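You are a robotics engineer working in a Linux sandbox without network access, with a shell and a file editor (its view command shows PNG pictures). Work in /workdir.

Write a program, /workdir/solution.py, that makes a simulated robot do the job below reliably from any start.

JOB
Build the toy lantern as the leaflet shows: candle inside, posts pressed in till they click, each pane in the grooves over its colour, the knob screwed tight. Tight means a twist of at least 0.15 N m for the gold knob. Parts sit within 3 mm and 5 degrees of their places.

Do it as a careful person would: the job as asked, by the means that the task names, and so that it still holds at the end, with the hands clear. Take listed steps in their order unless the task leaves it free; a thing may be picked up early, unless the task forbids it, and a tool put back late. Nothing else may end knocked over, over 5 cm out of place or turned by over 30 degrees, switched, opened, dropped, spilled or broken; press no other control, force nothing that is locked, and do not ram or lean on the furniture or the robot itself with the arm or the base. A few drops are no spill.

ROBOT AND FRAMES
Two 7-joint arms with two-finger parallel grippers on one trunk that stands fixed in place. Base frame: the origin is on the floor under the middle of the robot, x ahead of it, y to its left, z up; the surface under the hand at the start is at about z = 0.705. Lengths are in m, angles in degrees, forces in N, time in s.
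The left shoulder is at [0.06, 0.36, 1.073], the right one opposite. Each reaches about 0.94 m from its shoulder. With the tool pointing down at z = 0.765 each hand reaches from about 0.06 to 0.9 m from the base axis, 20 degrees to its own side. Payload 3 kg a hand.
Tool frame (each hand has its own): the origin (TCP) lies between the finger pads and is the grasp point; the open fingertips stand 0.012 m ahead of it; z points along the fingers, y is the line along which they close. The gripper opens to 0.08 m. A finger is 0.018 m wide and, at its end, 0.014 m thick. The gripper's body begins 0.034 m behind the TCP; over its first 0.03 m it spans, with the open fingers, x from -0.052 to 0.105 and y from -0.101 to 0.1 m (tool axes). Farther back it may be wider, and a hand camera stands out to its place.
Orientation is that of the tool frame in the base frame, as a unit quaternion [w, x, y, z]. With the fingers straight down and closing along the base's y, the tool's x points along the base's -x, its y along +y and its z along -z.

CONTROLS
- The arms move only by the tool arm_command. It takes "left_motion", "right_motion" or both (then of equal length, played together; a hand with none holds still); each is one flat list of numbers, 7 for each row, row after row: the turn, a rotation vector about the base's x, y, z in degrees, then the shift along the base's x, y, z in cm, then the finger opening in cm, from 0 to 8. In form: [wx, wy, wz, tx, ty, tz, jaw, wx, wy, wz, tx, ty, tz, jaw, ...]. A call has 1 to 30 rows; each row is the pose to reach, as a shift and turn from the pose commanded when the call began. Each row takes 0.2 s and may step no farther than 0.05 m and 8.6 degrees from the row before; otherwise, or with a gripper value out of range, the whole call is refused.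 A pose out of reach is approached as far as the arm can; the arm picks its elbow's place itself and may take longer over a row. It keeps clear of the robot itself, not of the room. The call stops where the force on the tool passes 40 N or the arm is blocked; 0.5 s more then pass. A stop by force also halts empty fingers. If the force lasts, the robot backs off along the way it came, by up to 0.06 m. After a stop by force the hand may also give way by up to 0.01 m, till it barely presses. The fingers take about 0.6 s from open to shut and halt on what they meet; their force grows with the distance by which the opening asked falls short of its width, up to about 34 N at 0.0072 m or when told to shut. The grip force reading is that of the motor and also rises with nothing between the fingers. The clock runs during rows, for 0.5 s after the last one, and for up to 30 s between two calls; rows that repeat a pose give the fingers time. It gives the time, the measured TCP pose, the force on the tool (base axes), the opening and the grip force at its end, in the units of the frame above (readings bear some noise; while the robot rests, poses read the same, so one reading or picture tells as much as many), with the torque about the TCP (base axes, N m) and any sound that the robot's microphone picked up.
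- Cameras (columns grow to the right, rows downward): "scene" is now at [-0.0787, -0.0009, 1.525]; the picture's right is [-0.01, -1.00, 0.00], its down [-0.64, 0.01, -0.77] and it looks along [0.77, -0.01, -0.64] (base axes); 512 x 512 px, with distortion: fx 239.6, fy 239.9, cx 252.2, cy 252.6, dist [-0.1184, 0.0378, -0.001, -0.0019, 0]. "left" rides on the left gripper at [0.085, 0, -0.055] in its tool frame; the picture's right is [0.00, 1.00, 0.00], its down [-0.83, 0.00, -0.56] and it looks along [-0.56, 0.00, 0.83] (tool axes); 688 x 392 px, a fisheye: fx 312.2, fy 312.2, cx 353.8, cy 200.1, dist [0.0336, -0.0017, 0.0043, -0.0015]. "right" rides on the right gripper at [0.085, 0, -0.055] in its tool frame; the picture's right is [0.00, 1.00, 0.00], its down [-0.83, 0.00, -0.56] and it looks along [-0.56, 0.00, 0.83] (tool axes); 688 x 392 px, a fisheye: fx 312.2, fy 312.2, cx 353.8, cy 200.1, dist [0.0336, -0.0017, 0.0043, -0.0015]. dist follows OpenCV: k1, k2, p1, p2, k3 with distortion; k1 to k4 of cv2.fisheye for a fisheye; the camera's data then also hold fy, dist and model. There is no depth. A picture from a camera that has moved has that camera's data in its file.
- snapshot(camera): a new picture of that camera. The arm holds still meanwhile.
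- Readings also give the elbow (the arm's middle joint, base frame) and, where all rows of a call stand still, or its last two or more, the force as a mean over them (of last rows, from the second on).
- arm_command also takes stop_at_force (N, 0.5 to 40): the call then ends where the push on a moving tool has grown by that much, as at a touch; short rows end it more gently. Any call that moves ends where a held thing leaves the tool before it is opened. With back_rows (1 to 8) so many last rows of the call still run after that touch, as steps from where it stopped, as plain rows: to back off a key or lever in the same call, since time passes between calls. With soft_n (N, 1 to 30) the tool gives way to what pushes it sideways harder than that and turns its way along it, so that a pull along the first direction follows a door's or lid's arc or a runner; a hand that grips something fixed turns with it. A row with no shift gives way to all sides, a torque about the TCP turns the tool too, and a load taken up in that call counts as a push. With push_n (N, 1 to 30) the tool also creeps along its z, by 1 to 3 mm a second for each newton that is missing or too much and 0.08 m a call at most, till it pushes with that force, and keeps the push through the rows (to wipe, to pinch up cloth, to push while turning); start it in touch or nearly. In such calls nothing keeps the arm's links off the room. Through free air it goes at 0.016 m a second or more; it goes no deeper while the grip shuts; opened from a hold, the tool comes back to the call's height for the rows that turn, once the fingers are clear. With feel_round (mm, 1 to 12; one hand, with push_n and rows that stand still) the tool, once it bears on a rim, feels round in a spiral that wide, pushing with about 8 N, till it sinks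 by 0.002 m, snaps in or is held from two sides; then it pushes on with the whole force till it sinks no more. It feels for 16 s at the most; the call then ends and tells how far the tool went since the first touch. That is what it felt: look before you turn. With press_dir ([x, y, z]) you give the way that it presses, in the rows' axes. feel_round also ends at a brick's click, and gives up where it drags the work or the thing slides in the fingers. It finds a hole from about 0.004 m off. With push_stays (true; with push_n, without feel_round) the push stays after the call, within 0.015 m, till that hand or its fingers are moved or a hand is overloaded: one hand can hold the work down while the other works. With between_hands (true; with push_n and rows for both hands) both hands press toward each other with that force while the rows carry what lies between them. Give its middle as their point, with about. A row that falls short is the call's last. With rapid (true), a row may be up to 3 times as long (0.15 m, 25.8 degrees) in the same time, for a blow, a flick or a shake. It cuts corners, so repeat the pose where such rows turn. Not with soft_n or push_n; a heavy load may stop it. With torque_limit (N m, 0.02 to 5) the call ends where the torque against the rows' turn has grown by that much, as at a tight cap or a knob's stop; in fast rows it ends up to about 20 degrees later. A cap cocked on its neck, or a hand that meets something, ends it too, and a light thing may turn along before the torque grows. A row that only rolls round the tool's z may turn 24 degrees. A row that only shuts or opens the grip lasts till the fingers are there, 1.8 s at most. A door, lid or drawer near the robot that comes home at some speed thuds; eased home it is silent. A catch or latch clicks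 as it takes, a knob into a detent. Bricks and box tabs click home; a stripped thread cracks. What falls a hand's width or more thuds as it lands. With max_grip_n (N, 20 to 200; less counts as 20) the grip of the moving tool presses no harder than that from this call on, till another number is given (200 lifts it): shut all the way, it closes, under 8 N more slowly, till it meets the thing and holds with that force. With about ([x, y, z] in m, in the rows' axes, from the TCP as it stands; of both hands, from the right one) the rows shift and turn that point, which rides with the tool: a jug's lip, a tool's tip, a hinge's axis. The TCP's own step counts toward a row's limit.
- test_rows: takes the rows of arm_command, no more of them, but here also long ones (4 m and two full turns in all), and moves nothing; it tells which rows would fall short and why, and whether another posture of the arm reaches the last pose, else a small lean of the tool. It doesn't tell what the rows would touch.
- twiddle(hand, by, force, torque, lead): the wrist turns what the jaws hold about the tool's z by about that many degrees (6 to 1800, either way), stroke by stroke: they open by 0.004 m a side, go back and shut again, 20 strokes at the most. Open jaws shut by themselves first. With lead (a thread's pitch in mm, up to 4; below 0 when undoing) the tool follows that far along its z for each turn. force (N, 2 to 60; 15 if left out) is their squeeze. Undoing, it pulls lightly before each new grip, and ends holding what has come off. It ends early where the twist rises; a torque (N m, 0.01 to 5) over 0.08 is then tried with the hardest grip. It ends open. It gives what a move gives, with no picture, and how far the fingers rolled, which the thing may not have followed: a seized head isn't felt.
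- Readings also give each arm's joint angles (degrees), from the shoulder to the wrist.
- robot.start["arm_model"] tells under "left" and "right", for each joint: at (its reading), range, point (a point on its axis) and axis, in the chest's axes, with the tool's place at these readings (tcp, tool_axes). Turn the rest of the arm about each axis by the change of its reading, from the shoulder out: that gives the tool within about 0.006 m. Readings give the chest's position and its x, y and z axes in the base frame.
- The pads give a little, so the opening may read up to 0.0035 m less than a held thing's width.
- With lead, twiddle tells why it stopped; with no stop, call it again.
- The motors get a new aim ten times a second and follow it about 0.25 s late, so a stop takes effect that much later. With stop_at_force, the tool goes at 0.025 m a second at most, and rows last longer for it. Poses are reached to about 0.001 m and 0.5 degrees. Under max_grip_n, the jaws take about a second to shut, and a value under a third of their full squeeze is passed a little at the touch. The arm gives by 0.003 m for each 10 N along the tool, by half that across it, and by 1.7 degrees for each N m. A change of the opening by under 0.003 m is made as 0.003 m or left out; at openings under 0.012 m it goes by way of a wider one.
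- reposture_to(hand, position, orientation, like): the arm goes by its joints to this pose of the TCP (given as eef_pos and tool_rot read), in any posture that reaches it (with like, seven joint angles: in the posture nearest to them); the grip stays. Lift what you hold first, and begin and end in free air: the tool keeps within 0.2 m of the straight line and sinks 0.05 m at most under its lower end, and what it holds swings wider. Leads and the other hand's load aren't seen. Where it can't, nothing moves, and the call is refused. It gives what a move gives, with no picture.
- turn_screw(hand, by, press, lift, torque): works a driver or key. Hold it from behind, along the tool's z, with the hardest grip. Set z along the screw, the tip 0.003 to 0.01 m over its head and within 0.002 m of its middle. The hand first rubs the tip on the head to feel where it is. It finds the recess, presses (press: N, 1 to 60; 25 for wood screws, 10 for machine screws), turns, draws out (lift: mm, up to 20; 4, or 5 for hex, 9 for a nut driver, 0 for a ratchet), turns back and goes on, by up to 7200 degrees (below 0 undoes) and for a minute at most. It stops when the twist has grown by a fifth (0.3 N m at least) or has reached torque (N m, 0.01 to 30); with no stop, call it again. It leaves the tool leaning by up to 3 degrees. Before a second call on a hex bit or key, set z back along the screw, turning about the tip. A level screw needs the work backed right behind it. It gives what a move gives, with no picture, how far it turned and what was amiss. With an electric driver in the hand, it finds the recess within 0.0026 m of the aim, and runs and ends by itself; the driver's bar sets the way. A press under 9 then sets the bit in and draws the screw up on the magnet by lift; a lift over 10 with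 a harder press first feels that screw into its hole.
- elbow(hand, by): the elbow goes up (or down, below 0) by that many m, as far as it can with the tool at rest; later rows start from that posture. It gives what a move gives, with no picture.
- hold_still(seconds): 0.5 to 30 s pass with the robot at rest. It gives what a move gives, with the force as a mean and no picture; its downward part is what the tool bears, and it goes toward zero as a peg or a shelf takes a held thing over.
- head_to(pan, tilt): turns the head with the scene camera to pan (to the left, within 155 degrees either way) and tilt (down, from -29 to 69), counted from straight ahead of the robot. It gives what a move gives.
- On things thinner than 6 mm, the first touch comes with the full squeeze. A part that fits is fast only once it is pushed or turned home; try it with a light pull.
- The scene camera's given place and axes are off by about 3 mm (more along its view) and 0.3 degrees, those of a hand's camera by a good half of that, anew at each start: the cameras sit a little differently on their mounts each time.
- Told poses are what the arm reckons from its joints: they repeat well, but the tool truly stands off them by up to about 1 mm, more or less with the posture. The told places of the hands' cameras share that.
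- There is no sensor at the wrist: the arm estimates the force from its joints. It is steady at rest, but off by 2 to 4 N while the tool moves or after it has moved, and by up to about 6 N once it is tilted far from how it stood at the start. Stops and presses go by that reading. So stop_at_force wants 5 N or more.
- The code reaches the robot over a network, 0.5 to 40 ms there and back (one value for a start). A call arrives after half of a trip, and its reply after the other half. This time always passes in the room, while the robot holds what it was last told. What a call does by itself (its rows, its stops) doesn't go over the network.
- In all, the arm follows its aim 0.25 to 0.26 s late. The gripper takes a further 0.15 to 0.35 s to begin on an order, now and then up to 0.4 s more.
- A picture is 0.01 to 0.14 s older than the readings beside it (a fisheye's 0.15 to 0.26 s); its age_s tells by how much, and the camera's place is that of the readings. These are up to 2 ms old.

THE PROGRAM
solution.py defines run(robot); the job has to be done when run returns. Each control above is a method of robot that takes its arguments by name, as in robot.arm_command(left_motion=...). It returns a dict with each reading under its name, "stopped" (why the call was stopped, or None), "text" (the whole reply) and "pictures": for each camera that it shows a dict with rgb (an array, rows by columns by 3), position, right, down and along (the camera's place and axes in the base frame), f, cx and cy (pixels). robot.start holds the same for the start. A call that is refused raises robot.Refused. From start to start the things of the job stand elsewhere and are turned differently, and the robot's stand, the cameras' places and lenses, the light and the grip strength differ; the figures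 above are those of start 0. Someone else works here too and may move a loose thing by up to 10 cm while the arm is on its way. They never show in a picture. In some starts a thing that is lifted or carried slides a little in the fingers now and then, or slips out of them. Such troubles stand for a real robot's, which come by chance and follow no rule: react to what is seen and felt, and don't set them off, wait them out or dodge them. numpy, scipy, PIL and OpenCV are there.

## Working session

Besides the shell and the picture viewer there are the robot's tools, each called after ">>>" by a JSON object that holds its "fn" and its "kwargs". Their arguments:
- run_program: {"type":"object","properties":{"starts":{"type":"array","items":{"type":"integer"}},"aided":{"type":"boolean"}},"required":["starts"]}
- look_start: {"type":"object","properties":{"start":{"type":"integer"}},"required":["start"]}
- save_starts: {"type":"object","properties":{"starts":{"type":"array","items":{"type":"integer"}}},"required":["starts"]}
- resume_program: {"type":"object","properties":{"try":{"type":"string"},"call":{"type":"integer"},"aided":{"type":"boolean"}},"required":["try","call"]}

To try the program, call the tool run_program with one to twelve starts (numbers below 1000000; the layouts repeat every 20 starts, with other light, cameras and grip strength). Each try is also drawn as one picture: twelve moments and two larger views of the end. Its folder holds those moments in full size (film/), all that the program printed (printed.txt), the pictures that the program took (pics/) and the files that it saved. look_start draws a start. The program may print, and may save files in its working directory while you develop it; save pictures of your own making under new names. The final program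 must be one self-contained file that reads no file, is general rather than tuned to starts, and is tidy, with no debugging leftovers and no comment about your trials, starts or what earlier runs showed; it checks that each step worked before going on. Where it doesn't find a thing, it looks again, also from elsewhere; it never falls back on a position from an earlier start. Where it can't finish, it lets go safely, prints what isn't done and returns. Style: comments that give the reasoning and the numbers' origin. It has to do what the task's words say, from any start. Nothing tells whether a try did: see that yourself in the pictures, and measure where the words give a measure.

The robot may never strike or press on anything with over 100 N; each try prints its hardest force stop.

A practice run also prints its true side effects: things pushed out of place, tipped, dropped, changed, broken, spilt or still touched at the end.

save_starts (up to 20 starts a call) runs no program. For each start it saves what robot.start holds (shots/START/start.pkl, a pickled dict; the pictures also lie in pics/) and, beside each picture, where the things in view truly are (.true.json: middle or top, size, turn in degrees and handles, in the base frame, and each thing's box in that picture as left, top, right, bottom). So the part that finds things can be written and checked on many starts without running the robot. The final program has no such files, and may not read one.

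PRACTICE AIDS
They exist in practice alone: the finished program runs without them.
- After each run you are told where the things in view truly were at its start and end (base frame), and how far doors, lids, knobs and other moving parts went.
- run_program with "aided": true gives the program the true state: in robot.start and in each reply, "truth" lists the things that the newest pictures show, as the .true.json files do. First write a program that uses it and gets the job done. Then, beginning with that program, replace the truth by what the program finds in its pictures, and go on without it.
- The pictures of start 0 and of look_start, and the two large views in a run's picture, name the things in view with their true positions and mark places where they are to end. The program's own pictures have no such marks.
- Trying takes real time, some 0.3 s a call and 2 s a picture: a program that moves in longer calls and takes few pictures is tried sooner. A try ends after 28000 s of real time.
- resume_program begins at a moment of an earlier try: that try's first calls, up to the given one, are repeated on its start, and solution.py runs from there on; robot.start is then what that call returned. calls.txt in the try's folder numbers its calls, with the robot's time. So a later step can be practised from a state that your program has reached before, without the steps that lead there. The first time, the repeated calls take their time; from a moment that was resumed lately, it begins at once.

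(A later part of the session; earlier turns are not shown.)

>>> {"fn": "run_program", "kwargs": {"starts": [648,649,650,651,652,653,654,655,656,657,658,659]}}

```text
start 648: the program ran to its end; ended at 680 s after 482 calls; force stops 0; side effects: none; picture: runs/077_start648/film.png
truly, at the start (base frame, m): lantern base middle [0.603, -0.046, 0.72], turned 29.0 degrees; toy candle middle [0.513, 0.317, 0.734], turned 29.0 degrees; red picture pane middle [0.632, -0.26, 0.759], turned -90.0 degrees; yellow picture pane middle [0.572, -0.26, 0.759], turned -90.0 degrees; yellow picture pane middle [0.452, -0.26, 0.759], turned -90.0 degrees; red picture pane middle [0.512, -0.26, 0.759], turned -90.0 degrees; square lantern roof middle [0.484, -0.402, 0.758], turned -90.0 degrees; green lantern bead middle [0.451, -0.047, 0.713], turned -166.0 degrees; round lantern roof middle [0.62, -0.395, 0.724], turned -90.0 degrees; lantern post middle [0.605, 0.33, 0.774], turned -90.0 degrees; lantern post middle [0.605, 0.27, 0.774], turned -90.0 degrees; lantern post middle [0.605, 0.21, 0.774], turned -90.0 degrees; lantern post middle [0.605, 0.15, 0.774], turned -90.0 degrees; gold knob middle [0.55, 0.42, 0.716], turned 53.0 degrees; tray of lantern posts middle [0.545, 0.24, 0.715], turned -90.0 degrees; lantern leaflet middle [0.819, 0.142, 0.838], turned -90.0 degrees
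truly, at the end (base frame, m): lantern base middle [0.602, -0.046, 0.72], turned 30.0 degrees; red picture pane middle [0.582, -0.01, 0.778], turned -150.0 degrees; yellow picture pane middle [0.566, -0.067, 0.778], turned 120.0 degrees; red picture pane middle [0.623, -0.083, 0.778], turned -150.0 degrees; square lantern roof middle [0.602, -0.046, 0.878], turned -60.0 degrees; round lantern roof middle [0.602, -0.046, 0.901], turned -89.0 degrees; lantern post middle [0.587, -0.104, 0.777], turned -59.0 degrees; lantern post middle [0.66, -0.062, 0.777], turned -60.0 degrees; lantern post middle [0.617, 0.011, 0.777], turned -60.0 degrees; lantern post middle [0.545, -0.031, 0.777], turned -150.0 degrees; gold knob middle [0.602, -0.046, 0.926], turned 165.0 degrees; tray of lantern panes middle [0.54, -0.34, 0.716], turned -90.0 degrees; tray of lantern posts middle [0.545, 0.24, 0.715], turned -90.0 degrees; green hexagon block middle [0.758, -0.449, 0.724], turned -39.0 degrees; blue cylinder block middle [0.758, -0.343, 0.724], turned -73.0 degrees; middle birch drawer middle [0.531, -0.428, 0.591], slid to 0.0 (shut 0.0, open 0.304)
truly, parts that move: left birch drawer slides from 0 (shut) to 304 (open) mm: 0 at the start, 0 to 0 on the way, 0 at the end; top grey drawer slides from 0 (shut) to 296 (open) mm: 0 at the start, 0 to 0 on the way, 0 at the end; middle birch drawer slides from 0 (shut) to 304 (open) mm: 0 at the start, 0 to 0 on the way, 0 at the end
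The lantern is built and its knob is tight.

start 649: the program ran to its end; ended at 741 s after 515 calls; force stops 0; side effects: none; picture: runs/077_start649/film.png
truly, at the start (base frame, m): lantern base middle [0.49, 0.024, 0.72], turned 158.0 degrees; toy candle middle [0.366, 0.077, 0.729], turned -43.0 degrees; red picture pane middle [0.581, -0.201, 0.759], turned -91.0 degrees; yellow picture pane middle [0.521, -0.2, 0.759], turned -91.0 degrees; yellow picture pane middle [0.401, -0.198, 0.759], turned -91.0 degrees; red picture pane middle [0.461, -0.199, 0.759], turned -91.0 degrees; square lantern roof middle [0.432, -0.341, 0.758], turned -91.0 degrees; green lantern bead middle [0.344, 0.188, 0.713], turned -86.0 degrees; round lantern roof middle [0.552, -0.388, 0.724], turned 0.0 degrees; lantern post middle [0.555, 0.38, 0.774], turned -90.0 degrees; lantern post middle [0.555, 0.32, 0.774], turned -90.0 degrees; lantern post middle [0.555, 0.26, 0.774], turned -90.0 degrees; lantern post middle [0.555, 0.2, 0.774], turned -90.0 degrees; gold knob middle [0.4, 0.261, 0.721], turned 132.0 degrees; lantern leaflet middle [0.762, 0.169, 0.838], turned -85.0 degrees; blue cylinder block middle [0.708, -0.293, 0.724], turned -73.0 degrees
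truly, at the end (base frame, m): lantern base middle [0.49, 0.026, 0.72], turned 160.0 degrees; red picture pane middle [0.475, -0.014, 0.778], turned 160.0 degrees; yellow picture pane middle [0.45, 0.04, 0.778], turned -110.0 degrees; square lantern roof middle [0.49, 0.026, 0.878], turned -20.0 degrees; green lantern bead middle [0.489, 0.026, 0.879], turned -107.0 degrees; round lantern roof middle [0.489, 0.027, 0.901], turned -4.0 degrees; lantern post middle [0.436, 0.001, 0.777], turned -20.0 degrees; lantern post middle [0.515, -0.028, 0.777], turned -20.0 degrees; lantern post middle [0.465, 0.08, 0.777], turned -110.0 degrees; gold knob middle [0.49, 0.026, 0.926], turned 161.0 degrees; tray of lantern posts middle [0.495, 0.29, 0.715], turned -90.0 degrees; tray of lantern panes middle [0.489, -0.28, 0.716], turned -91.0 degrees; green hexagon block middle [0.708, -0.399, 0.724], turned -39.0 degrees; glockenspiel mallet middle [0.612, -0.57, 0.713], turned -90.0 degrees; blue cylinder block middle [0.708, -0.293, 0.724], turned -73.0 degrees; yellow triangle block middle [0.735, -0.343, 0.724], turned -56.0 degrees
truly, parts that move: left birch drawer slides from 0 (shut) to 304 (open) mm: 0 at the start, 0 to 0 on the way, 0 at the end; top grey drawer slides from 0 (shut) to 296 (open) mm: 0 at the start, 0 to 0 on the way, 0 at the end; middle birch drawer slides from 0 (shut) to 304 (open) mm: 0 at the start, 0 to 0 on the way, 0 at the end
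Looking for the candle again.
The lantern is built and its knob is tight.

start 650: the program ran to its end; ended at 706 s after 484 calls; force stops 0; side effects: none; picture: runs/077_start650/film.png
truly, at the start (base frame, m): lantern base middle [0.648, 0.028, 0.72], turned -163.0 degrees; toy candle middle [0.526, 0.502, 0.729], turned -174.0 degrees; red picture pane middle [0.682, -0.21, 0.759], turned -90.0 degrees; yellow picture pane middle [0.622, -0.21, 0.759], turned -90.0 degrees; yellow picture pane middle [0.502, -0.21, 0.759], turned -90.0 degrees; red picture pane middle [0.562, -0.21, 0.759], turned -90.0 degrees; square lantern roof middle [0.534, -0.352, 0.758], turned -90.0 degrees; green lantern bead middle [0.591, 0.488, 0.713], turned 19.0 degrees; round lantern roof middle [0.677, -0.337, 0.724], turned -49.0 degrees; lantern post middle [0.646, 0.376, 0.774], turned -88.0 degrees; lantern post middle [0.648, 0.316, 0.774], turned -88.0 degrees; lantern post middle [0.65, 0.256, 0.774], turned -88.0 degrees; lantern post middle [0.652, 0.196, 0.774], turned -88.0 degrees; gold knob middle [0.48, 0.363, 0.721], turned -130.0 degrees; tray of lantern posts middle [0.589, 0.284, 0.715], turned -88.0 degrees; tray of lantern panes middle [0.59, -0.29, 0.716], turned -90.0 degrees
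truly, at the end (base frame, m): lantern base middle [0.65, 0.029, 0.72], turned -161.0 degrees; yellow picture pane middle [0.611, 0.015, 0.778], turned -71.0 degrees; red picture pane middle [0.664, -0.011, 0.778], turned -161.0 degrees; square lantern roof middle [0.651, 0.029, 0.878], turned -71.0 degrees; green lantern bead middle [0.651, 0.029, 0.879], turned 23.0 degrees; round lantern roof middle [0.651, 0.029, 0.901], turned -39.0 degrees; lantern post middle [0.625, -0.025, 0.777], turned 19.0 degrees; lantern post middle [0.704, 0.003, 0.777], turned 19.0 degrees; lantern post middle [0.597, 0.054, 0.777], turned -71.0 degrees; gold knob middle [0.651, 0.029, 0.926], turned -106.0 degrees; tray of lantern panes middle [0.59, -0.29, 0.716], turned -90.0 degrees; tray of lantern posts middle [0.589, 0.284, 0.715], turned -88.0 degrees; glockenspiel mallet middle [0.712, -0.57, 0.713], turned -90.0 degrees; middle birch drawer middle [0.581, -0.378, 0.591], slid to 0.0 (shut 0.0, open 0.304)
truly, parts that move: left birch drawer slides from 0 (shut) to 304 (open) mm: 0 at the start, 0 to 0 on the way, 0 at the end; top grey drawer slides from 0 (shut) to 296 (open) mm: 0 at the start, 0 to 0 on the way, 0 at the end; middle birch drawer slides from 0 (shut) to 304 (open) mm: 0 at the start, 0 to 0 on the way, 0 at the end
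The lantern is built and its knob is tight.

start 651: the program ran to its end; ended at 717 s after 495 calls; force stops 0; side effects: none; picture: runs/077_start651/film.png
truly, at the start (base frame, m): lantern base middle [0.611, -0.083, 0.72], turned -41.0 degrees; toy candle middle [0.464, -0.131, 0.729], turned -28.0 degrees; red picture pane middle [0.632, -0.31, 0.759], turned -90.0 degrees; yellow picture pane middle [0.572, -0.31, 0.759], turned -90.0 degrees; yellow picture pane middle [0.452, -0.31, 0.759], turned -90.0 degrees; red picture pane middle [0.512, -0.31, 0.759], turned -90.0 degrees; square lantern roof middle [0.484, -0.452, 0.758], turned -90.0 degrees; green lantern bead middle [0.551, 0.299, 0.718], turned 146.0 degrees; round lantern roof middle [0.62, -0.445, 0.724], turned -90.0 degrees; lantern post middle [0.605, 0.28, 0.774], turned -90.0 degrees; lantern post middle [0.605, 0.22, 0.774], turned -90.0 degrees; lantern post middle [0.605, 0.16, 0.774], turned -90.0 degrees; lantern post middle [0.605, 0.1, 0.774], turned -90.0 degrees; gold knob middle [0.381, 0.264, 0.716], turned -23.0 degrees; tray of lantern panes middle [0.54, -0.39, 0.716], turned -90.0 degrees; tray of lantern posts middle [0.545, 0.19, 0.715], turned -90.0 degrees
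truly, at the end (base frame, m): lantern base middle [0.613, -0.089, 0.72], turned -38.0 degrees; yellow picture pane middle [0.58, -0.063, 0.778], turned -128.0 degrees; red picture pane middle [0.587, -0.121, 0.778], turned 142.0 degrees; square lantern roof middle [0.612, -0.088, 0.878], turned -38.0 degrees; round lantern roof middle [0.612, -0.088, 0.901], turned -82.0 degrees; lantern post middle [0.554, -0.096, 0.777], turned -38.0 degrees; lantern post middle [0.62, -0.147, 0.777], turned -37.0 degrees; lantern post middle [0.605, -0.03, 0.777], turned -128.0 degrees; gold knob middle [0.612, -0.088, 0.926], turned 0.0 degrees; tray of lantern panes middle [0.542, -0.39, 0.716], turned -90.0 degrees; tray of lantern posts middle [0.545, 0.19, 0.715], turned -90.0 degrees; blue cylinder block middle [0.758, -0.393, 0.724], turned -73.0 degrees; green hexagon block middle [0.758, -0.499, 0.724], turned -39.0 degrees; yellow triangle block middle [0.785, -0.443, 0.724], turned -56.0 degrees; blue stacking ring middle [0.735, -0.27, 0.714], turned -90.0 degrees; middle birch drawer middle [0.531, -0.478, 0.591], slid to 0.0 (shut 0.0, open 0.304)
truly, parts that move: left birch drawer slides from 0 (shut) to 304 (open) mm: 0 at the start, 0 to 0 on the way, 0 at the end; top grey drawer slides from 0 (shut) to 296 (open) mm: 0 at the start, 0 to 0 on the way, 0 at the end; middle birch drawer slides from 0 (shut) to 304 (open) mm: 0 at the start, 0 to 0 on the way, 0 at the end
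The lantern is built and its knob is tight.

start 652: the program ran to its end; ended at 774 s after 517 calls; force stops 0; side effects: none; picture: runs/077_start652/film.png
truly, at the start (base frame, m): lantern base middle [0.688, -0.02, 0.72], turned 163.0 degrees; toy candle middle [0.622, 0.166, 0.734], turned 21.0 degrees; red picture pane middle [0.732, -0.26, 0.759], turned -90.0 degrees; yellow picture pane middle [0.672, -0.26, 0.759], turned -90.0 degrees; yellow picture pane middle [0.552, -0.26, 0.759], turned -90.0 degrees; red picture pane middle [0.612, -0.26, 0.759], turned -90.0 degrees; square lantern roof middle [0.584, -0.402, 0.758], turned -90.0 degrees; green lantern bead middle [0.567, -0.049, 0.713], turned -143.0 degrees; round lantern roof middle [0.715, -0.406, 0.724], turned -153.0 degrees; lantern post middle [0.709, 0.319, 0.774], turned -94.0 degrees; lantern post middle [0.704, 0.26, 0.774], turned -94.0 degrees; lantern post middle [0.7, 0.2, 0.774], turned -94.0 degrees; lantern post middle [0.695, 0.14, 0.774], turned -94.0 degrees; gold knob middle [0.529, 0.231, 0.721], turned -100.0 degrees; tray of lantern panes middle [0.64, -0.34, 0.716], turned -90.0 degrees; tray of lantern posts middle [0.642, 0.234, 0.715], turned -94.0 degrees
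truly, at the end (base frame, m): lantern base middle [0.689, -0.022, 0.72], turned 164.0 degrees; yellow picture pane middle [0.649, -0.011, 0.778], turned -106.0 degrees; red picture pane middle [0.678, -0.062, 0.778], turned 164.0 degrees; square lantern roof middle [0.69, -0.022, 0.878], turned -106.0 degrees; green lantern bead middle [0.69, -0.022, 0.879], turned -99.0 degrees; round lantern roof middle [0.69, -0.022, 0.901], turned -166.0 degrees; lantern post middle [0.638, -0.051, 0.777], turned -16.0 degrees; lantern post middle [0.718, -0.074, 0.777], turned 164.0 degrees; lantern post middle [0.66, 0.03, 0.777], turned -106.0 degrees; gold knob middle [0.69, -0.022, 0.926], turned -67.0 degrees; tray of lantern panes middle [0.641, -0.34, 0.716], turned -90.0 degrees; tray of lantern posts middle [0.642, 0.234, 0.715], turned -94.0 degrees
truly, parts that move: left birch drawer slides from 0 (shut) to 304 (open) mm: 0 at the start, 0 to 0 on the way, 0 at the end; middle birch drawer slides from 0 (shut) to 304 (open) mm: 0 at the start, 0 to 0 on the way, 0 at the end; top grey drawer slides from 0 (shut) to 296 (open) mm: 0 at the start, 0 to 0 on the way, 0 at the end
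Looking for the candle again.
The lantern is built and its knob is tight.

start 653: the program ran to its end; ended at 689 s after 481 calls; force stops 0; side effects: none; picture: runs/077_start653/film.png
truly, at the start (base frame, m): lantern base middle [0.706, -0.01, 0.72], turned 65.0 degrees; toy candle middle [0.474, 0.184, 0.729], turned -95.0 degrees; red picture pane middle [0.732, -0.21, 0.759], turned -90.0 degrees; yellow picture pane middle [0.672, -0.21, 0.759], turned -90.0 degrees; yellow picture pane middle [0.552, -0.21, 0.759], turned -90.0 degrees; red picture pane middle [0.612, -0.21, 0.759], turned -90.0 degrees; square lantern roof middle [0.584, -0.352, 0.758], turned -90.0 degrees; green lantern bead middle [0.638, 0.219, 0.718], turned -48.0 degrees; round lantern roof middle [0.72, -0.345, 0.724], turned -90.0 degrees; lantern post middle [0.705, 0.38, 0.774], turned -90.0 degrees; lantern post middle [0.705, 0.32, 0.774], turned -90.0 degrees; lantern post middle [0.705, 0.26, 0.774], turned -90.0 degrees; lantern post middle [0.705, 0.2, 0.774], turned -90.0 degrees; gold knob middle [0.502, 0.004, 0.716], turned 107.0 degrees; tray of lantern posts middle [0.645, 0.29, 0.715], turned -90.0 degrees; tray of lantern panes middle [0.64, -0.29, 0.716], turned -90.0 degrees
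truly, at the end (base frame, m): lantern base middle [0.707, -0.01, 0.72], turned 63.0 degrees; yellow picture pane middle [0.688, -0.047, 0.778], turned 153.0 degrees; red picture pane middle [0.67, 0.009, 0.778], turned -117.0 degrees; square lantern roof middle [0.707, -0.009, 0.878], turned -27.0 degrees; green lantern bead middle [0.707, -0.009, 0.879], turned -46.0 degrees; round lantern roof middle [0.707, -0.009, 0.901], turned -88.0 degrees; lantern post middle [0.725, -0.067, 0.777], turned -27.0 degrees; lantern post middle [0.689, 0.046, 0.777], turned -27.0 degrees; lantern post middle [0.651, -0.028, 0.777], turned -117.0 degrees; gold knob middle [0.707, -0.009, 0.926], turned 159.0 degrees; tray of lantern panes middle [0.64, -0.29, 0.716], turned -90.0 degrees; tray of lantern posts middle [0.646, 0.29, 0.715], turned -90.0 degrees
truly, parts that move: left birch drawer slides from 0 (shut) to 304 (open) mm: 0 at the start, 0 to 0 on the way, 0 at the end; top grey drawer slides from 0 (shut) to 296 (open) mm: 0 at the start, 0 to 0 on the way, 0 at the end; middle birch drawer slides from 0 (shut) to 304 (open) mm: 0 at the start, 0 to 0 on the way, 0 at the end
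The lantern is built and its knob is tight.

start 654: the program ran to its end; ended at 727 s after 495 calls; force stops 0; side effects: none; picture: runs/077_start654/film.png
truly, at the start (base frame, m): lantern base middle [0.619, -0.115, 0.72], turned 138.0 degrees; toy candle middle [0.476, -0.083, 0.729], turned 37.0 degrees; red picture pane middle [0.632, -0.31, 0.759], turned -90.0 degrees; yellow picture pane middle [0.572, -0.31, 0.759], turned -90.0 degrees; yellow picture pane middle [0.452, -0.31, 0.759], turned -90.0 degrees; red picture pane middle [0.512, -0.31, 0.759], turned -90.0 degrees; square lantern roof middle [0.484, -0.452, 0.758], turned -90.0 degrees; green lantern bead middle [0.433, 0.206, 0.718], turned 100.0 degrees; round lantern roof middle [0.62, -0.445, 0.724], turned -90.0 degrees; lantern post middle [0.613, 0.243, 0.774], turned -96.0 degrees; lantern post middle [0.607, 0.183, 0.774], turned -96.0 degrees; lantern post middle [0.601, 0.124, 0.774], turned -96.0 degrees; lantern post middle [0.594, 0.064, 0.774], turned -96.0 degrees; gold knob middle [0.539, 0.254, 0.721], turned -40.0 degrees; tray of lantern posts middle [0.544, 0.16, 0.715], turned -96.0 degrees; tray of lantern panes middle [0.54, -0.39, 0.716], turned -90.0 degrees
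truly, at the end (base frame, m): lantern base middle [0.619, -0.119, 0.72], turned 145.0 degrees; yellow picture pane middle [0.585, -0.094, 0.778], turned -125.0 degrees; red picture pane middle [0.595, -0.153, 0.778], turned 145.0 degrees; square lantern roof middle [0.619, -0.118, 0.878], turned -35.0 degrees; round lantern roof middle [0.619, -0.118, 0.901], turned -93.0 degrees; lantern post middle [0.561, -0.129, 0.777], turned -35.0 degrees; lantern post middle [0.609, -0.06, 0.777], turned -125.0 degrees; lantern post middle [0.63, -0.177, 0.777], turned -124.0 degrees; gold knob middle [0.619, -0.118, 0.926], turned 38.0 degrees; tray of lantern panes middle [0.54, -0.39, 0.716], turned -90.0 degrees; tray of lantern posts middle [0.544, 0.16, 0.715], turned -96.0 degrees; blue cylinder block middle [0.758, -0.393, 0.724], turned -73.0 degrees; green hexagon block middle [0.758, -0.499, 0.724], turned -39.0 degrees; yellow triangle block middle [0.785, -0.443, 0.724], turned -56.0 degrees; blue stacking ring middle [0.735, -0.27, 0.714], turned -90.0 degrees; middle birch drawer middle [0.531, -0.478, 0.591], slid to 0.0 (shut 0.0, open 0.304)
truly, parts that move: left birch drawer slides from 0 (shut) to 304 (open) mm: 0 at the start, 0 to 0 on the way, 0 at the end; top grey drawer slides from 0 (shut) to 296 (open) mm: 0 at the start, 0 to 0 on the way, 0 at the end; middle birch drawer slides from 0 (shut) to 304 (open) mm: 0 at the start, 0 to 0 on the way, 0 at the end
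The lantern is built and its knob is tight.

start 655: the program ran to its end; ended at 779 s after 530 calls; force stops 0; side effects: none; picture: runs/077_start655/film.png
truly, at the start (base frame, m): lantern base middle [0.505, -0.109, 0.72], turned -35.0 degrees; toy candle middle [0.349, -0.131, 0.729], turned -10.0 degrees; red picture pane middle [0.582, -0.31, 0.759], turned -90.0 degrees; yellow picture pane middle [0.522, -0.31, 0.759], turned -90.0 degrees; yellow picture pane middle [0.402, -0.31, 0.759], turned -90.0 degrees; red picture pane middle [0.462, -0.31, 0.759], turned -90.0 degrees; square lantern roof middle [0.434, -0.452, 0.758], turned -90.0 degrees; green lantern bead middle [0.373, 0.369, 0.713], turned 128.0 degrees; round lantern roof middle [0.57, -0.445, 0.724], turned -90.0 degrees; lantern post middle [0.542, 0.256, 0.774], turned -86.0 degrees; lantern post middle [0.546, 0.197, 0.774], turned -86.0 degrees; lantern post middle [0.551, 0.137, 0.774], turned -86.0 degrees; lantern post middle [0.555, 0.077, 0.774], turned -86.0 degrees; gold knob middle [0.408, 0.185, 0.721], turned -20.0 degrees; lantern leaflet middle [0.799, 0.087, 0.838], turned -100.0 degrees; tray of lantern panes middle [0.49, -0.39, 0.716], turned -90.0 degrees
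truly, at the end (base frame, m): lantern base middle [0.506, -0.107, 0.72], turned -28.0 degrees; red picture pane middle [0.485, -0.143, 0.778], turned 152.0 degrees; yellow picture pane middle [0.469, -0.086, 0.778], turned -118.0 degrees; square lantern roof middle [0.506, -0.106, 0.878], turned -28.0 degrees; round lantern roof middle [0.506, -0.106, 0.901], turned -86.0 degrees; lantern post middle [0.449, -0.123, 0.777], turned -29.0 degrees; lantern post middle [0.523, -0.163, 0.777], turned -28.0 degrees; lantern post middle [0.489, -0.05, 0.777], turned -118.0 degrees; gold knob middle [0.506, -0.106, 0.926], turned 29.0 degrees; tray of lantern panes middle [0.491, -0.39, 0.716], turned -90.0 degrees; blue cylinder block middle [0.708, -0.393, 0.724], turned -73.0 degrees; green hexagon block middle [0.708, -0.499, 0.724], turned -39.0 degrees; yellow triangle block middle [0.735, -0.443, 0.724], turned -56.0 degrees; tray of lantern posts middle [0.489, 0.162, 0.715], turned -86.0 degrees; blue stacking ring middle [0.685, -0.27, 0.714], turned -90.0 degrees; red cube block middle [0.73, -0.34, 0.721], turned -90.0 degrees
truly, parts that move: shape sorter lid turns from 0 (shut) to 115 (open) degrees: -0 at the start, -0 to -0 on the way, -0 at the end; left birch drawer slides from 0 (shut) to 304 (open) mm: 0 at the start, 0 to 0 on the way, 0 at the end; top grey drawer slides from 0 (shut) to 296 (open) mm: 0 at the start, 0 to 0 on the way, 0 at the end; middle birch drawer slides from 0 (shut) to 304 (open) mm: 0 at the start, 0 to 0 on the way, 0 at the end
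Looking for the round roof again.
The lantern is built and its knob is tight.

start 656: the program ran to its end; ended at 719 s after 492 calls; force stops 0; side effects: none; picture: runs/077_start656/film.png
truly, at the start (base frame, m): lantern base middle [0.489, 0.038, 0.72], turned 100.0 degrees; toy candle middle [0.427, 0.42, 0.734], turned -61.0 degrees; red picture pane middle [0.532, -0.16, 0.759], turned -90.0 degrees; yellow picture pane middle [0.472, -0.16, 0.759], turned -90.0 degrees; yellow picture pane middle [0.352, -0.16, 0.759], turned -90.0 degrees; red picture pane middle [0.412, -0.16, 0.759], turned -90.0 degrees; square lantern roof middle [0.384, -0.302, 0.758], turned -90.0 degrees; green lantern bead middle [0.329, 0.441, 0.718], turned 60.0 degrees; round lantern roof middle [0.503, -0.317, 0.724], turned 88.0 degrees; lantern post middle [0.505, 0.43, 0.774], turned -90.0 degrees; lantern post middle [0.505, 0.37, 0.774], turned -90.0 degrees; lantern post middle [0.505, 0.31, 0.774], turned -90.0 degrees; lantern post middle [0.505, 0.25, 0.774], turned -90.0 degrees; gold knob middle [0.339, 0.071, 0.716], turned -163.0 degrees; lantern leaflet middle [0.746, 0.26, 0.838], turned -95.0 degrees; tray of lantern panes middle [0.44, -0.24, 0.716], turned -90.0 degrees
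truly, at the end (base frame, m): lantern base middle [0.494, 0.042, 0.72], turned 94.0 degrees; red picture pane middle [0.453, 0.039, 0.778], turned -85.0 degrees; yellow picture pane middle [0.498, 0.001, 0.778], turned -176.0 degrees; square lantern roof middle [0.494, 0.043, 0.878], turned -86.0 degrees; green lantern bead middle [0.494, 0.042, 0.879], turned 33.0 degrees; round lantern roof middle [0.494, 0.043, 0.901], turned 94.0 degrees; lantern post middle [0.449, 0.081, 0.777], turned 4.0 degrees; lantern post middle [0.456, -0.003, 0.777], turned 4.0 degrees; lantern post middle [0.539, 0.003, 0.777], turned 4.0 degrees; gold knob middle [0.494, 0.043, 0.926], turned -130.0 degrees; tray of lantern posts middle [0.445, 0.34, 0.715], turned -90.0 degrees; glockenspiel mallet middle [0.562, -0.52, 0.713], turned -90.0 degrees; green hexagon block middle [0.658, -0.349, 0.724], turned -39.0 degrees; tray of lantern panes middle [0.441, -0.24, 0.716], turned -90.0 degrees; toy glockenspiel middle [0.65, -0.52, 0.718], turned -90.0 degrees; yellow triangle block middle [0.685, -0.293, 0.724], turned -56.0 degrees
truly, parts that move: shape sorter lid turns from 0 (shut) to 115 (open) degrees: -0 at the start, -0 to -0 on the way, -0 at the end; left birch drawer slides from 0 (shut) to 304 (open) mm: 0 at the start, 0 to 0 on the way, 0 at the end; top grey drawer slides from 0 (shut) to 296 (open) mm: 0 at the start, 0 to 0 on the way, 0 at the end; middle birch drawer slides from 0 (shut) to 304 (open) mm: 0 at the start, 0 to 0 on the way, 0 at the end
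The lantern is built and its knob is tight.

start 657: the program ran to its end; ended at 920 s after 583 calls; force stops 0; side effects: none; picture: runs/077_start657/film.png
truly, at the start (base frame, m): lantern base middle [0.606, -0.069, 0.72], turned 123.0 degrees; toy candle middle [0.528, 0.167, 0.734], turned 19.0 degrees; red picture pane middle [0.633, -0.254, 0.759], turned -93.0 degrees; yellow picture pane middle [0.573, -0.251, 0.759], turned -93.0 degrees; yellow picture pane middle [0.453, -0.245, 0.759], turned -93.0 degrees; red picture pane middle [0.513, -0.248, 0.759], turned -93.0 degrees; square lantern roof middle [0.479, -0.389, 0.758], turned -93.0 degrees; green lantern bead middle [0.43, 0.115, 0.718], turned 108.0 degrees; round lantern roof middle [0.623, -0.36, 0.724], turned -109.0 degrees; lantern post middle [0.609, 0.321, 0.774], turned -93.0 degrees; lantern post middle [0.605, 0.261, 0.774], turned -93.0 degrees; lantern post middle [0.602, 0.202, 0.774], turned -93.0 degrees; lantern post middle [0.598, 0.142, 0.774], turned -93.0 degrees; gold knob middle [0.43, 0.309, 0.721], turned -167.0 degrees; tray of lantern posts middle [0.543, 0.235, 0.715], turned -93.0 degrees; tray of lantern panes middle [0.538, -0.329, 0.716], turned -93.0 degrees
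truly, at the end (base frame, m): lantern base middle [0.606, -0.069, 0.72], turned 123.0 degrees; yellow picture pane middle [0.583, -0.034, 0.778], turned -147.0 degrees; yellow picture pane middle [0.628, -0.104, 0.778], turned -147.0 degrees; red picture pane middle [0.571, -0.092, 0.778], turned 123.0 degrees; square lantern roof middle [0.606, -0.069, 0.878], turned -57.0 degrees; round lantern roof middle [0.606, -0.069, 0.901], turned -107.0 degrees; lantern post middle [0.548, -0.056, 0.777], turned -57.0 degrees; lantern post middle [0.593, -0.127, 0.777], turned -57.0 degrees; lantern post middle [0.664, -0.082, 0.777], turned -57.0 degrees; lantern post middle [0.618, -0.011, 0.777], turned -148.0 degrees; gold knob middle [0.606, -0.069, 0.926], turned -113.0 degrees; tray of lantern panes middle [0.538, -0.329, 0.716], turned -93.0 degrees; tray of lantern posts middle [0.544, 0.235, 0.715], turned -93.0 degrees; green hexagon block middle [0.758, -0.449, 0.724], turned -39.0 degrees; blue cylinder block middle [0.758, -0.343, 0.724], turned -73.0 degrees; middle birch drawer middle [0.531, -0.428, 0.591], slid to 0.0 (shut 0.0, open 0.304)
truly, parts that move: left birch drawer slides from 0 (shut) to 304 (open) mm: 0 at the start, 0 to 0 on the way, 0 at the end; top grey drawer slides from 0 (shut) to 296 (open) mm: 0 at the start, 0 to 0 on the way, 0 at the end; middle birch drawer slides from 0 (shut) to 304 (open) mm: 0 at the start, 0 to 0 on the way, 0 at the end
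The bead can't be gripped where it is: trying to draw it clear.
Looking for the bead again.
The knob can't be gripped where it is: trying to draw it clear.
Looking for the knob again.
The lantern is built and its knob is tight.

start 658: the program ran to its end; ended at 752 s after 548 calls; force stops 0; side effects: none; picture: runs/077_start658/film.png
truly, at the start (base frame, m): lantern base middle [0.618, -0.101, 0.72], turned 105.0 degrees; toy candle middle [0.507, 0.155, 0.734], turned -32.0 degrees; red picture pane middle [0.682, -0.31, 0.759], turned -90.0 degrees; yellow picture pane middle [0.622, -0.31, 0.759], turned -90.0 degrees; yellow picture pane middle [0.502, -0.31, 0.759], turned -90.0 degrees; red picture pane middle [0.562, -0.31, 0.759], turned -90.0 degrees; square lantern roof middle [0.534, -0.452, 0.758], turned -90.0 degrees; green lantern bead middle [0.507, -0.163, 0.713], turned 27.0 degrees; round lantern roof middle [0.655, -0.418, 0.724], turned 93.0 degrees; lantern post middle [0.655, 0.28, 0.774], turned -90.0 degrees; lantern post middle [0.655, 0.22, 0.774], turned -90.0 degrees; lantern post middle [0.655, 0.16, 0.774], turned -90.0 degrees; lantern post middle [0.655, 0.1, 0.774], turned -90.0 degrees; gold knob middle [0.436, 0.204, 0.716], turned 91.0 degrees; tray of lantern posts middle [0.595, 0.19, 0.715], turned -90.0 degrees; lantern leaflet middle [0.906, 0.104, 0.838], turned -98.0 degrees
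truly, at the end (base frame, m): lantern base middle [0.617, -0.099, 0.72], turned 103.0 degrees; yellow picture pane middle [0.626, -0.139, 0.778], turned -166.0 degrees; red picture pane middle [0.576, -0.108, 0.778], turned -77.0 degrees; square lantern roof middle [0.616, -0.099, 0.878], turned -77.0 degrees; round lantern roof middle [0.617, -0.098, 0.901], turned 88.0 degrees; lantern post middle [0.566, -0.068, 0.777], turned 14.0 degrees; lantern post middle [0.585, -0.149, 0.777], turned 13.0 degrees; lantern post middle [0.648, -0.048, 0.777], turned -77.0 degrees; lantern post middle [0.667, -0.13, 0.777], turned -166.0 degrees; gold knob middle [0.616, -0.099, 0.926], turned 126.0 degrees; tray of lantern panes middle [0.59, -0.39, 0.716], turned -90.0 degrees; tray of lantern posts middle [0.595, 0.19, 0.715], turned -90.0 degrees; middle birch drawer middle [0.581, -0.478, 0.591], slid to 0.0 (shut 0.0, open 0.304)
truly, parts that move: left birch drawer slides from 0 (shut) to 304 (open) mm: 0 at the start, 0 to 0 on the way, 0 at the end; top grey drawer slides from 0 (shut) to 296 (open) mm: 0 at the start, 0 to 0 on the way, 0 at the end; middle birch drawer slides from 0 (shut) to 304 (open) mm: 0 at the start, 0 to 0 on the way, 0 at the end
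The lantern is built and its knob is tight.

start 659: the program ran to its end; ended at 747 s after 516 calls; force stops 0; side effects: none; picture: runs/077_start659/film.png
truly, at the start (base frame, m): lantern base middle [0.716, -0.075, 0.72], turned 7.0 degrees; toy candle middle [0.588, -0.059, 0.729], turned 53.0 degrees; red picture pane middle [0.733, -0.251, 0.759], turned -91.0 degrees; yellow picture pane middle [0.673, -0.25, 0.759], turned -91.0 degrees; yellow picture pane middle [0.553, -0.248, 0.759], turned -91.0 degrees; red picture pane middle [0.613, -0.249, 0.759], turned -91.0 degrees; square lantern roof middle [0.584, -0.39, 0.758], turned -91.0 degrees; green lantern bead middle [0.625, 0.319, 0.718], turned -31.0 degrees; round lantern roof middle [0.72, -0.385, 0.724], turned -91.0 degrees; lantern post middle [0.705, 0.33, 0.774], turned -90.0 degrees; lantern post middle [0.705, 0.27, 0.774], turned -90.0 degrees; lantern post middle [0.705, 0.21, 0.774], turned -90.0 degrees; lantern post middle [0.705, 0.15, 0.774], turned -90.0 degrees; gold knob middle [0.528, 0.176, 0.721], turned 91.0 degrees; tray of lantern posts middle [0.645, 0.24, 0.715], turned -90.0 degrees; tray of lantern panes middle [0.641, -0.329, 0.716], turned -91.0 degrees
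truly, at the end (base frame, m): lantern base middle [0.716, -0.075, 0.72], turned 5.0 degrees; yellow picture pane middle [0.675, -0.079, 0.778], turned -85.0 degrees; red picture pane middle [0.72, -0.117, 0.778], turned -175.0 degrees; square lantern roof middle [0.716, -0.075, 0.878], turned -85.0 degrees; green lantern bead middle [0.716, -0.076, 0.879], turned -25.0 degrees; round lantern roof middle [0.716, -0.076, 0.901], turned -82.0 degrees; lantern post middle [0.678, -0.12, 0.777], turned 5.0 degrees; lantern post middle [0.671, -0.037, 0.777], turned -85.0 degrees; lantern post middle [0.762, -0.113, 0.777], turned -85.0 degrees; gold knob middle [0.716, -0.075, 0.926], turned 86.0 degrees; tray of lantern panes middle [0.641, -0.329, 0.716], turned -91.0 degrees; tray of lantern posts middle [0.645, 0.24, 0.715], turned -90.0 degrees
truly, parts that move: left birch drawer slides from 0 (shut) to 304 (open) mm: 0 at the start, 0 to 0 on the way, 0 at the end; top grey drawer slides from 0 (shut) to 296 (open) mm: 0 at the start, 0 to 0 on the way, 0 at the end; middle birch drawer slides from 0 (shut) to 304 (open) mm: 0 at the start, 0 to 0 on the way, 0 at the end
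The lantern is built and its knob is tight.
```

```bash
cd /workdir; cat dev/endcheck.py; python3 dev/endcheck.py 077 /tmp/end.png; ls runs/077_start648 runs/077_start648/film
```

```text
# usage: endcheck.py prefix out.png -> for each run: last look into the open lantern and last picture
import sys,glob,json,re,numpy as np,cv2
exec(open('/workdir/src/a_geom.py').read())
rows=[]
for run in sorted(glob.glob(f'/workdir/runs/{sys.argv[1]}*')):
    pics=sorted(p for p in glob.glob(run+'/pics/*.json') if 'true' not in p and 'scene' not in p and not p.split('/')[-1].startswith('000'))
    info=[]
    for p in pics:
        d=json.load(open(p)); axes=np.array([d['right'],d['down'],d['along']]).T
        tool=pose(d['position'],Rotation.from_matrix(axes).as_matrix())@inverse(TOLD_MOUNT)
        info.append((p,tool,d))
    end=info[-1][1][:3,3]
    # pane inspections: upright tool ~42 mm off the middle, at about z .87
    pan=[i for i in info if abs(np.linalg.norm(i[1][:2,3]-end[:2])-0.042)<0.02 and 0.862<i[1][2,3]<0.888 and tilt_of(i[1])>178]
    if not pan: print("no pane look", run); continue
    tiles=[]
    for p,tool,d in (pan[-1],info[-1]):
        im=cv2.imread(p[:-5]+'.png')[::-1,::-1][:,120:560]
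        im=np.clip(im*(150/np.percentile(im,90)),0,255).astype(np.uint8).copy()
        cv2.putText(im,run[-3:]+' '+p.split('/')[-1][:3],(4,16),0,.55,(255,255,255),2)
        tiles.append(cv2.resize(im,(330,294),interpolation=cv2.INTER_AREA))
    rows.append(np.vstack(tiles))
while len(rows)%5: rows.append(rows[0]*0)
cv2.imwrite(sys.argv[2],np.vstack([np.hstack(rows[i:i+5]) for i in range(0,len(rows),5)]))
runs/077_start648:
calls.txt
film
film.png
pics
printed.txt
solution.py

runs/077_start648/film:
00_0s.png
01_26s.png
02_72s.png
03_111s.png
04_138s.png
05_172s.png
06_217s.png
07_269s.png
08_338s.png
09_470s.png
10_581s.png
11_680s.png
```

View /tmp/end.png

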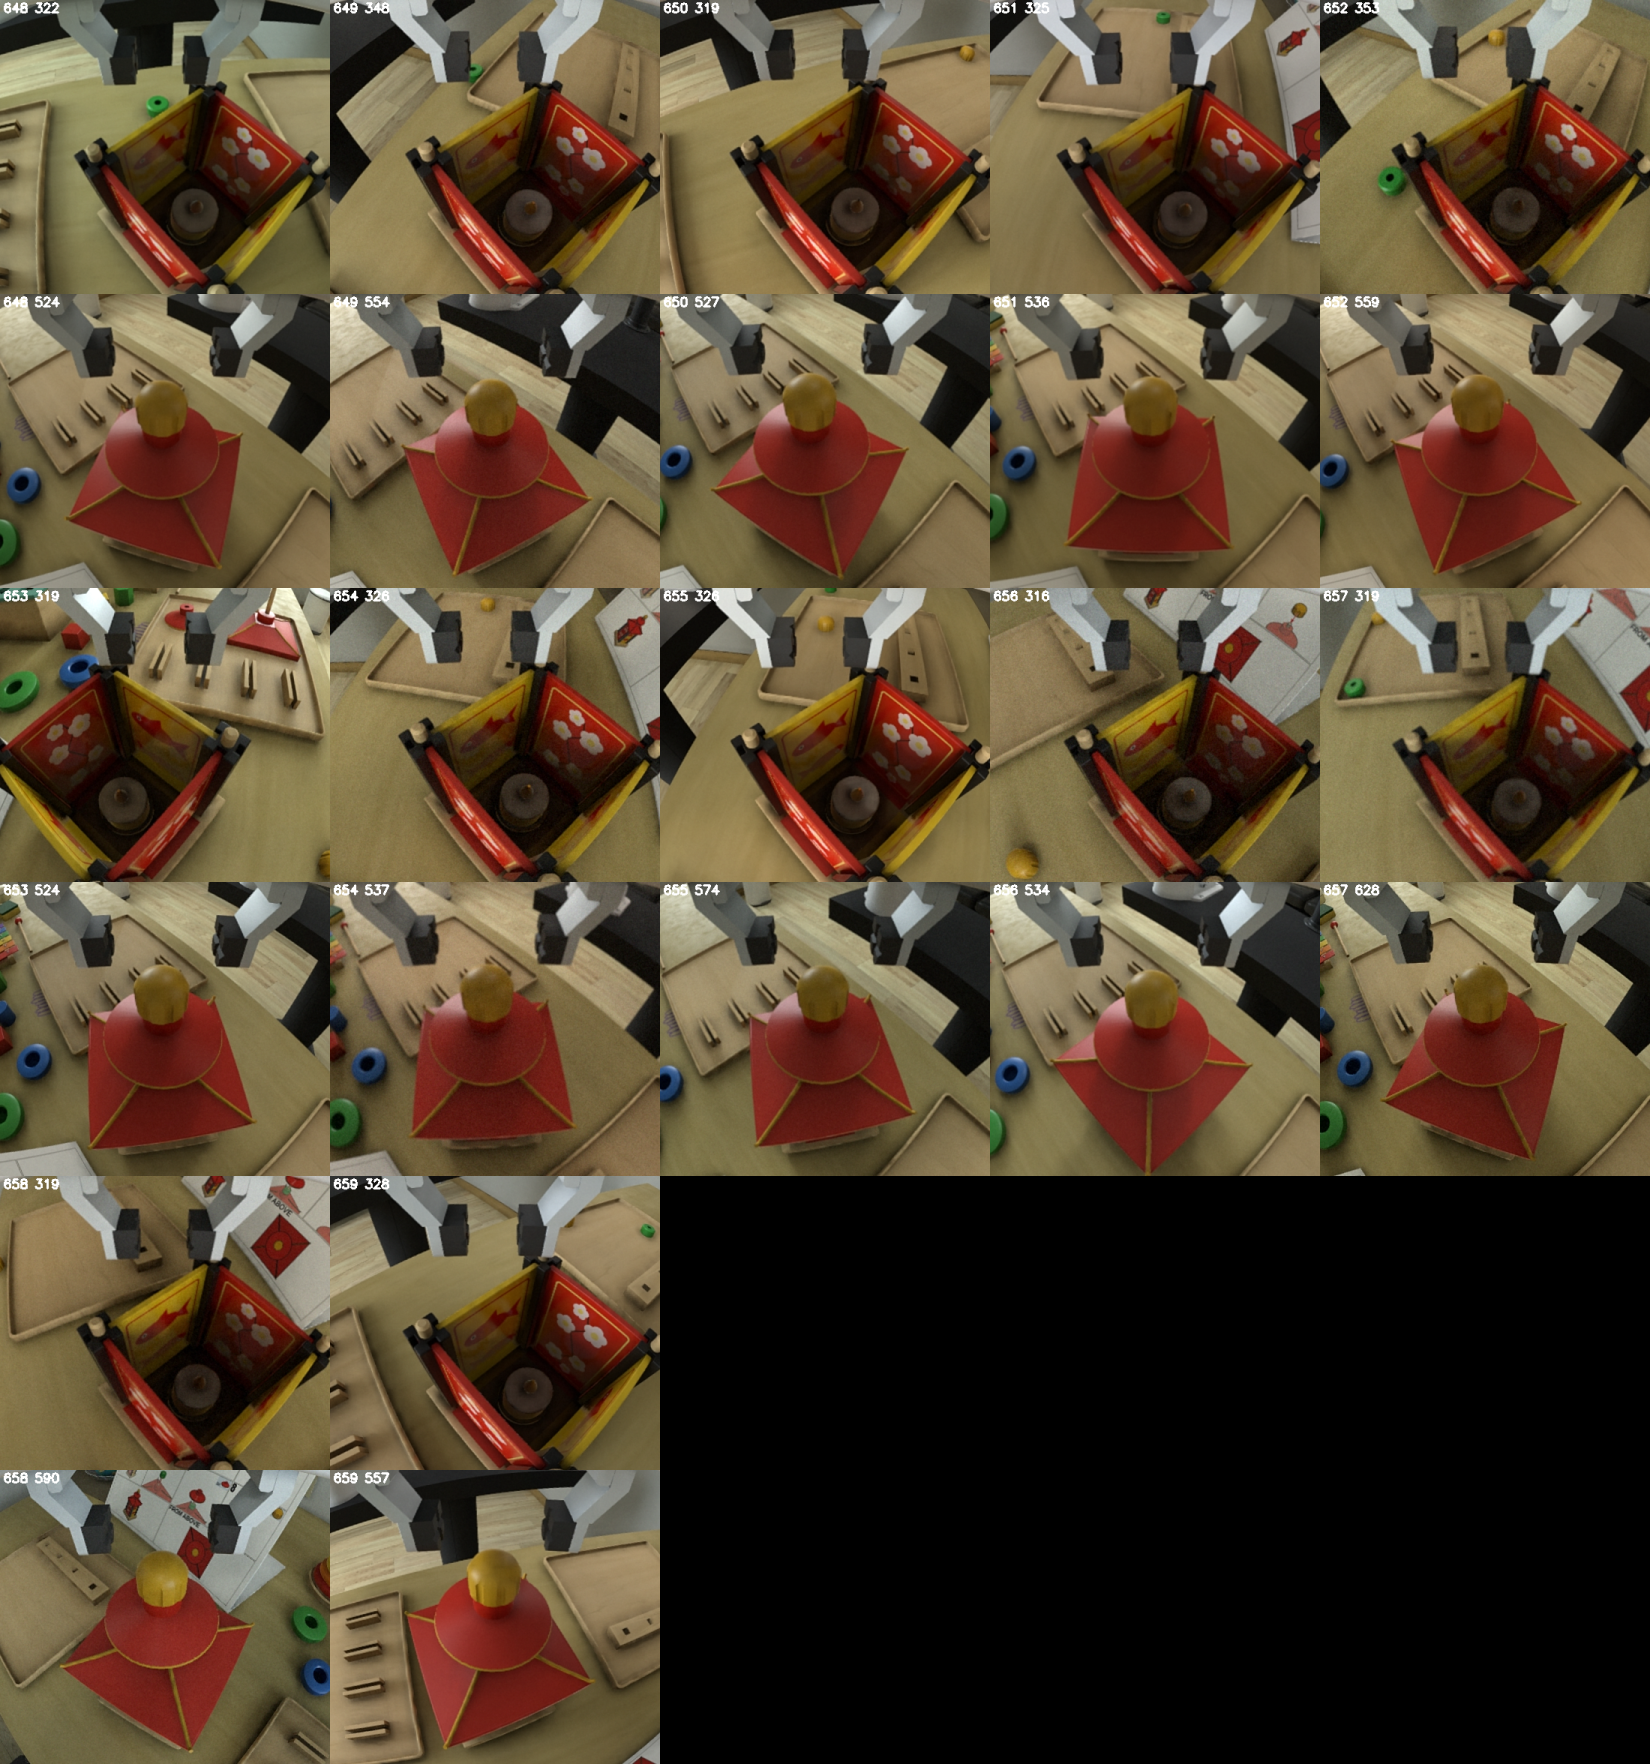

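```bash
cd /workdir; head -c 1500 runs/077_start657/calls.txt; echo; echo ......; tail -n 14 runs/077_start657/calls.txt | cut -c1-260; echo; for r in runs/077_*; do echo $r $(grep -ci click $r/calls.txt) $(grep -ci thud $r/calls.txt) $(grep -ci crack $r/calls.txt) $(grep -c twiddle $r/calls.txt); done; grep -n "def tighten" -A60 src/e_job.py | head -120
```

```text
1 0.1 s test_rows
2 2.7 s arm_command
3 2.8 s test_rows
4 4.5 s arm_command
5 4.5 s snapshot
6 4.6 s test_rows
7 6.7 s arm_command
8 6.7 s snapshot
9 6.8 s test_rows
10 9.5 s arm_command
11 9.5 s snapshot
12 9.6 s test_rows
13 11.9 s arm_command
14 11.9 s snapshot
15 12.0 s test_rows
16 15.5 s arm_command
17 15.5 s snapshot
18 15.5 s test_rows
19 17.9 s arm_command
20 17.9 s snapshot
21 17.9 s test_rows
22 20.7 s arm_command
23 20.7 s snapshot
24 20.8 s test_rows
25 22.9 s arm_command
26 22.9 s snapshot
27 24.8 s test_rows
28 28.2 s arm_command
29 28.2 s snapshot
30 28.3 s test_rows
31 30.6 s arm_command
32 30.6 s snapshot
33 30.7 s test_rows
34 34.2 s arm_command
35 34.2 s snapshot
36 34.5 s test_rows
37 37.2 s arm_command
38 37.3 s test_rows
39 41.2 s arm_command
40 41.2 s snapshot
41 41.3 s test_rows
42 43.6 s arm_command
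43 43.6 s snapshot
44 43.7 s test_rows
45 47.2 s arm_command
46 47.2 s snapshot
47 74.8 s test_rows
48 77.3 s arm_command
49 77.4 s snapshot
50 77.5 s test_rows
51 79.0 s arm_command
52 81.7 s arm_command
53 84.5 s arm_command
54 84.5 s snapshot
55 85.6 s arm_command
56 88.3 s arm_command
57 89.9 s arm_command
58 91.3 s arm_command
59 91.3 s test_rows
60 94.6 s arm_command
61 94.7 s snapshot
62 94.8 s test_rows
63 96.7 s arm_command
64 96.8 s snapshot
65 99.0 s arm_command
66 100.9 s arm_command
67 102.1 s arm_command
68 103.2 s arm_command
69 105.7 s arm_command
70 105.7 s snapshot
71 106.1 s test_rows
72 109.7 s arm_command
73 109.7 s snapshot
74 109.8 
......
570 903.2 s arm_command
571 904.3 s arm_command
572 905.5 s arm_command
573 907.2 s arm_command
574 907.9 s arm_command
575 909.3 s arm_command
576 910.3 s arm_command
577 912.2 s arm_command
578 912.2 s snapshot
579 912.5 s test_rows
580 917.0 s arm_command
581 918.8 s elbow
582 918.9 s test_rows
583 919.6 s arm_command

runs/077_start648 0 0 0 0
runs/077_start649 0 0 0 0
runs/077_start650 0 0 0 0
runs/077_start651 0 0 0 0
runs/077_start652 0 0 0 0
runs/077_start653 0 0 0 0
runs/077_start654 0 0 0 0
runs/077_start655 0 0 0 0
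runs/077_start656 0 0 0 0
runs/077_start657 0 0 0 0
runs/077_start658 0 0 0 0
runs/077_start659 0 0 0 0
567:    def tighten(self, hand, seated, zero, push):
568-        """Turn on in steps of 15 degrees till the knob resists, then of 2. Tells whether it held against TIGHT.
569-
570-        Each move shifts the twist's reading by chance, by some 0.085 N m, so the mean of eight or more
571-        must pass TIGHT by twice its own scatter. After 30 small steps the pads or the lantern are only
572-        slipping, which would walk the knob out of the fingers."""
573-        twists = []
574-        while self.turned < (TURNS + 2.5) * 360 and len(twists) < 30:
575-            if hand.now[2, 3] < seated[2] - 2 * MM or (hand.stroke() < 80 and not twists):  # the pads have slid down
576-                if twists:
577-                    break
578-                self.regrip(hand, seated)
579-            step = 2 if twists else 15
580-            hand.play([pose(hand.now[:3, 3], turn(z=-step * share) @ hand.now[:3, :3]) for share in (0.5, 1, 1)], push_n=push)
581-            self.turned += step
582-            twists.append(hand.twists[-1] - zero)
583-            if np.mean(twists) < 0.6 * TIGHT:  # it still runs freely
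584-                twists = []
585-            if self.turned > TURNS * 360 + 35 and \
586-                    any(np.mean(twists[-n:]) > TIGHT + 2 * 0.085 / n ** 0.5 for n in range(8, len(twists) + 1)):
587-                return True
588-        return False
589-
590-    # ------------------------------------------------------------ checking
591-
592-    def inspect(self, hand, kind, place):
593-        """How high the part stands over its seat, or None if it isn't there, seen from up to three sides."""
594-        scene = self.scene
595-        seat_now = scene.base @ place
596-        x, y = (seat_now - scene.base)[:2, 3]
597-        # A pane has been seen edge on so far: it is looked at from across the lantern.
598-        yaws = np.degrees(np.arctan2(y, x)) + np.array([-40, 40]) if kind in PANES else hand.middle + np.array([0, 90])
599-        height = max(seat_now[2, 3] + kind.top + 42 * MM, self.cruise(hand, tool_at(UP, 0)))
600-        liked = (hand.yaw(hand.now) + hand.middle) / 2
601-        tools = sorted((tool_at([*seat_now[:2, 3], height], yaw) for yaw in yaws), key=lambda each: abs(hand.yaw(each) - liked))
602-        for tool in [None] * bool(kind not in PANES and apart(hand.now, seat_now) < 30 * MM) + tools:
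603-            for view in [hand.look()] if tool is None else self.pictures(hand, [tool]):
604-                self.see_lantern(view, scene.lantern + moved(kind.shape, place), 3)
605-                want, fits = scene.base @ place, []
606-                for gap in np.arange(0, kind.entry + MM, 7 * MM):
607-                    if not fits or fits[0][1] < 0.8:
608-                        fits.append(fit(kind.shape, shifted(want, gap * UP), [view], (0.5, 0.5, 3, 0.3, 0.3, 0.3),
609-                                        others=scene.near(want)))
610-                found, share = max(fits, key=lambda each: each[1] + 0.1 * (each is fits[0]))
611-                if share > 0.5 and apart(found, want) < 3 * MM:
612-                    return found[2, 3] - want[2, 3]
613-        return 0.0 if kind is POST and hand.clicked else None  # the click tells enough
614-
615-    def trace(self, hand, kind, place):
616-        """How high the part that the hand let go or lost stands over its seat, or None if it is elsewhere."""
617-        scene = self.scene
618-        near = apart(hand.now, scene.base @ place) < 30 * MM  # else it can't have dropped into its place
619-        gap = self.inspect(hand, kind, place) if near else None
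620-        if gap is None:
621-            print(f"The {kind.name} is not seen in its place: looking for it.")
622-            self.look_again()
623-            if near and scene.lacks(kind):  # it may be the lantern that has shifted
624-                gap = self.inspect(hand, kind, place)
625-        return gap
626-
627-    def work_on(self, hand, place, gap, spiral):
```

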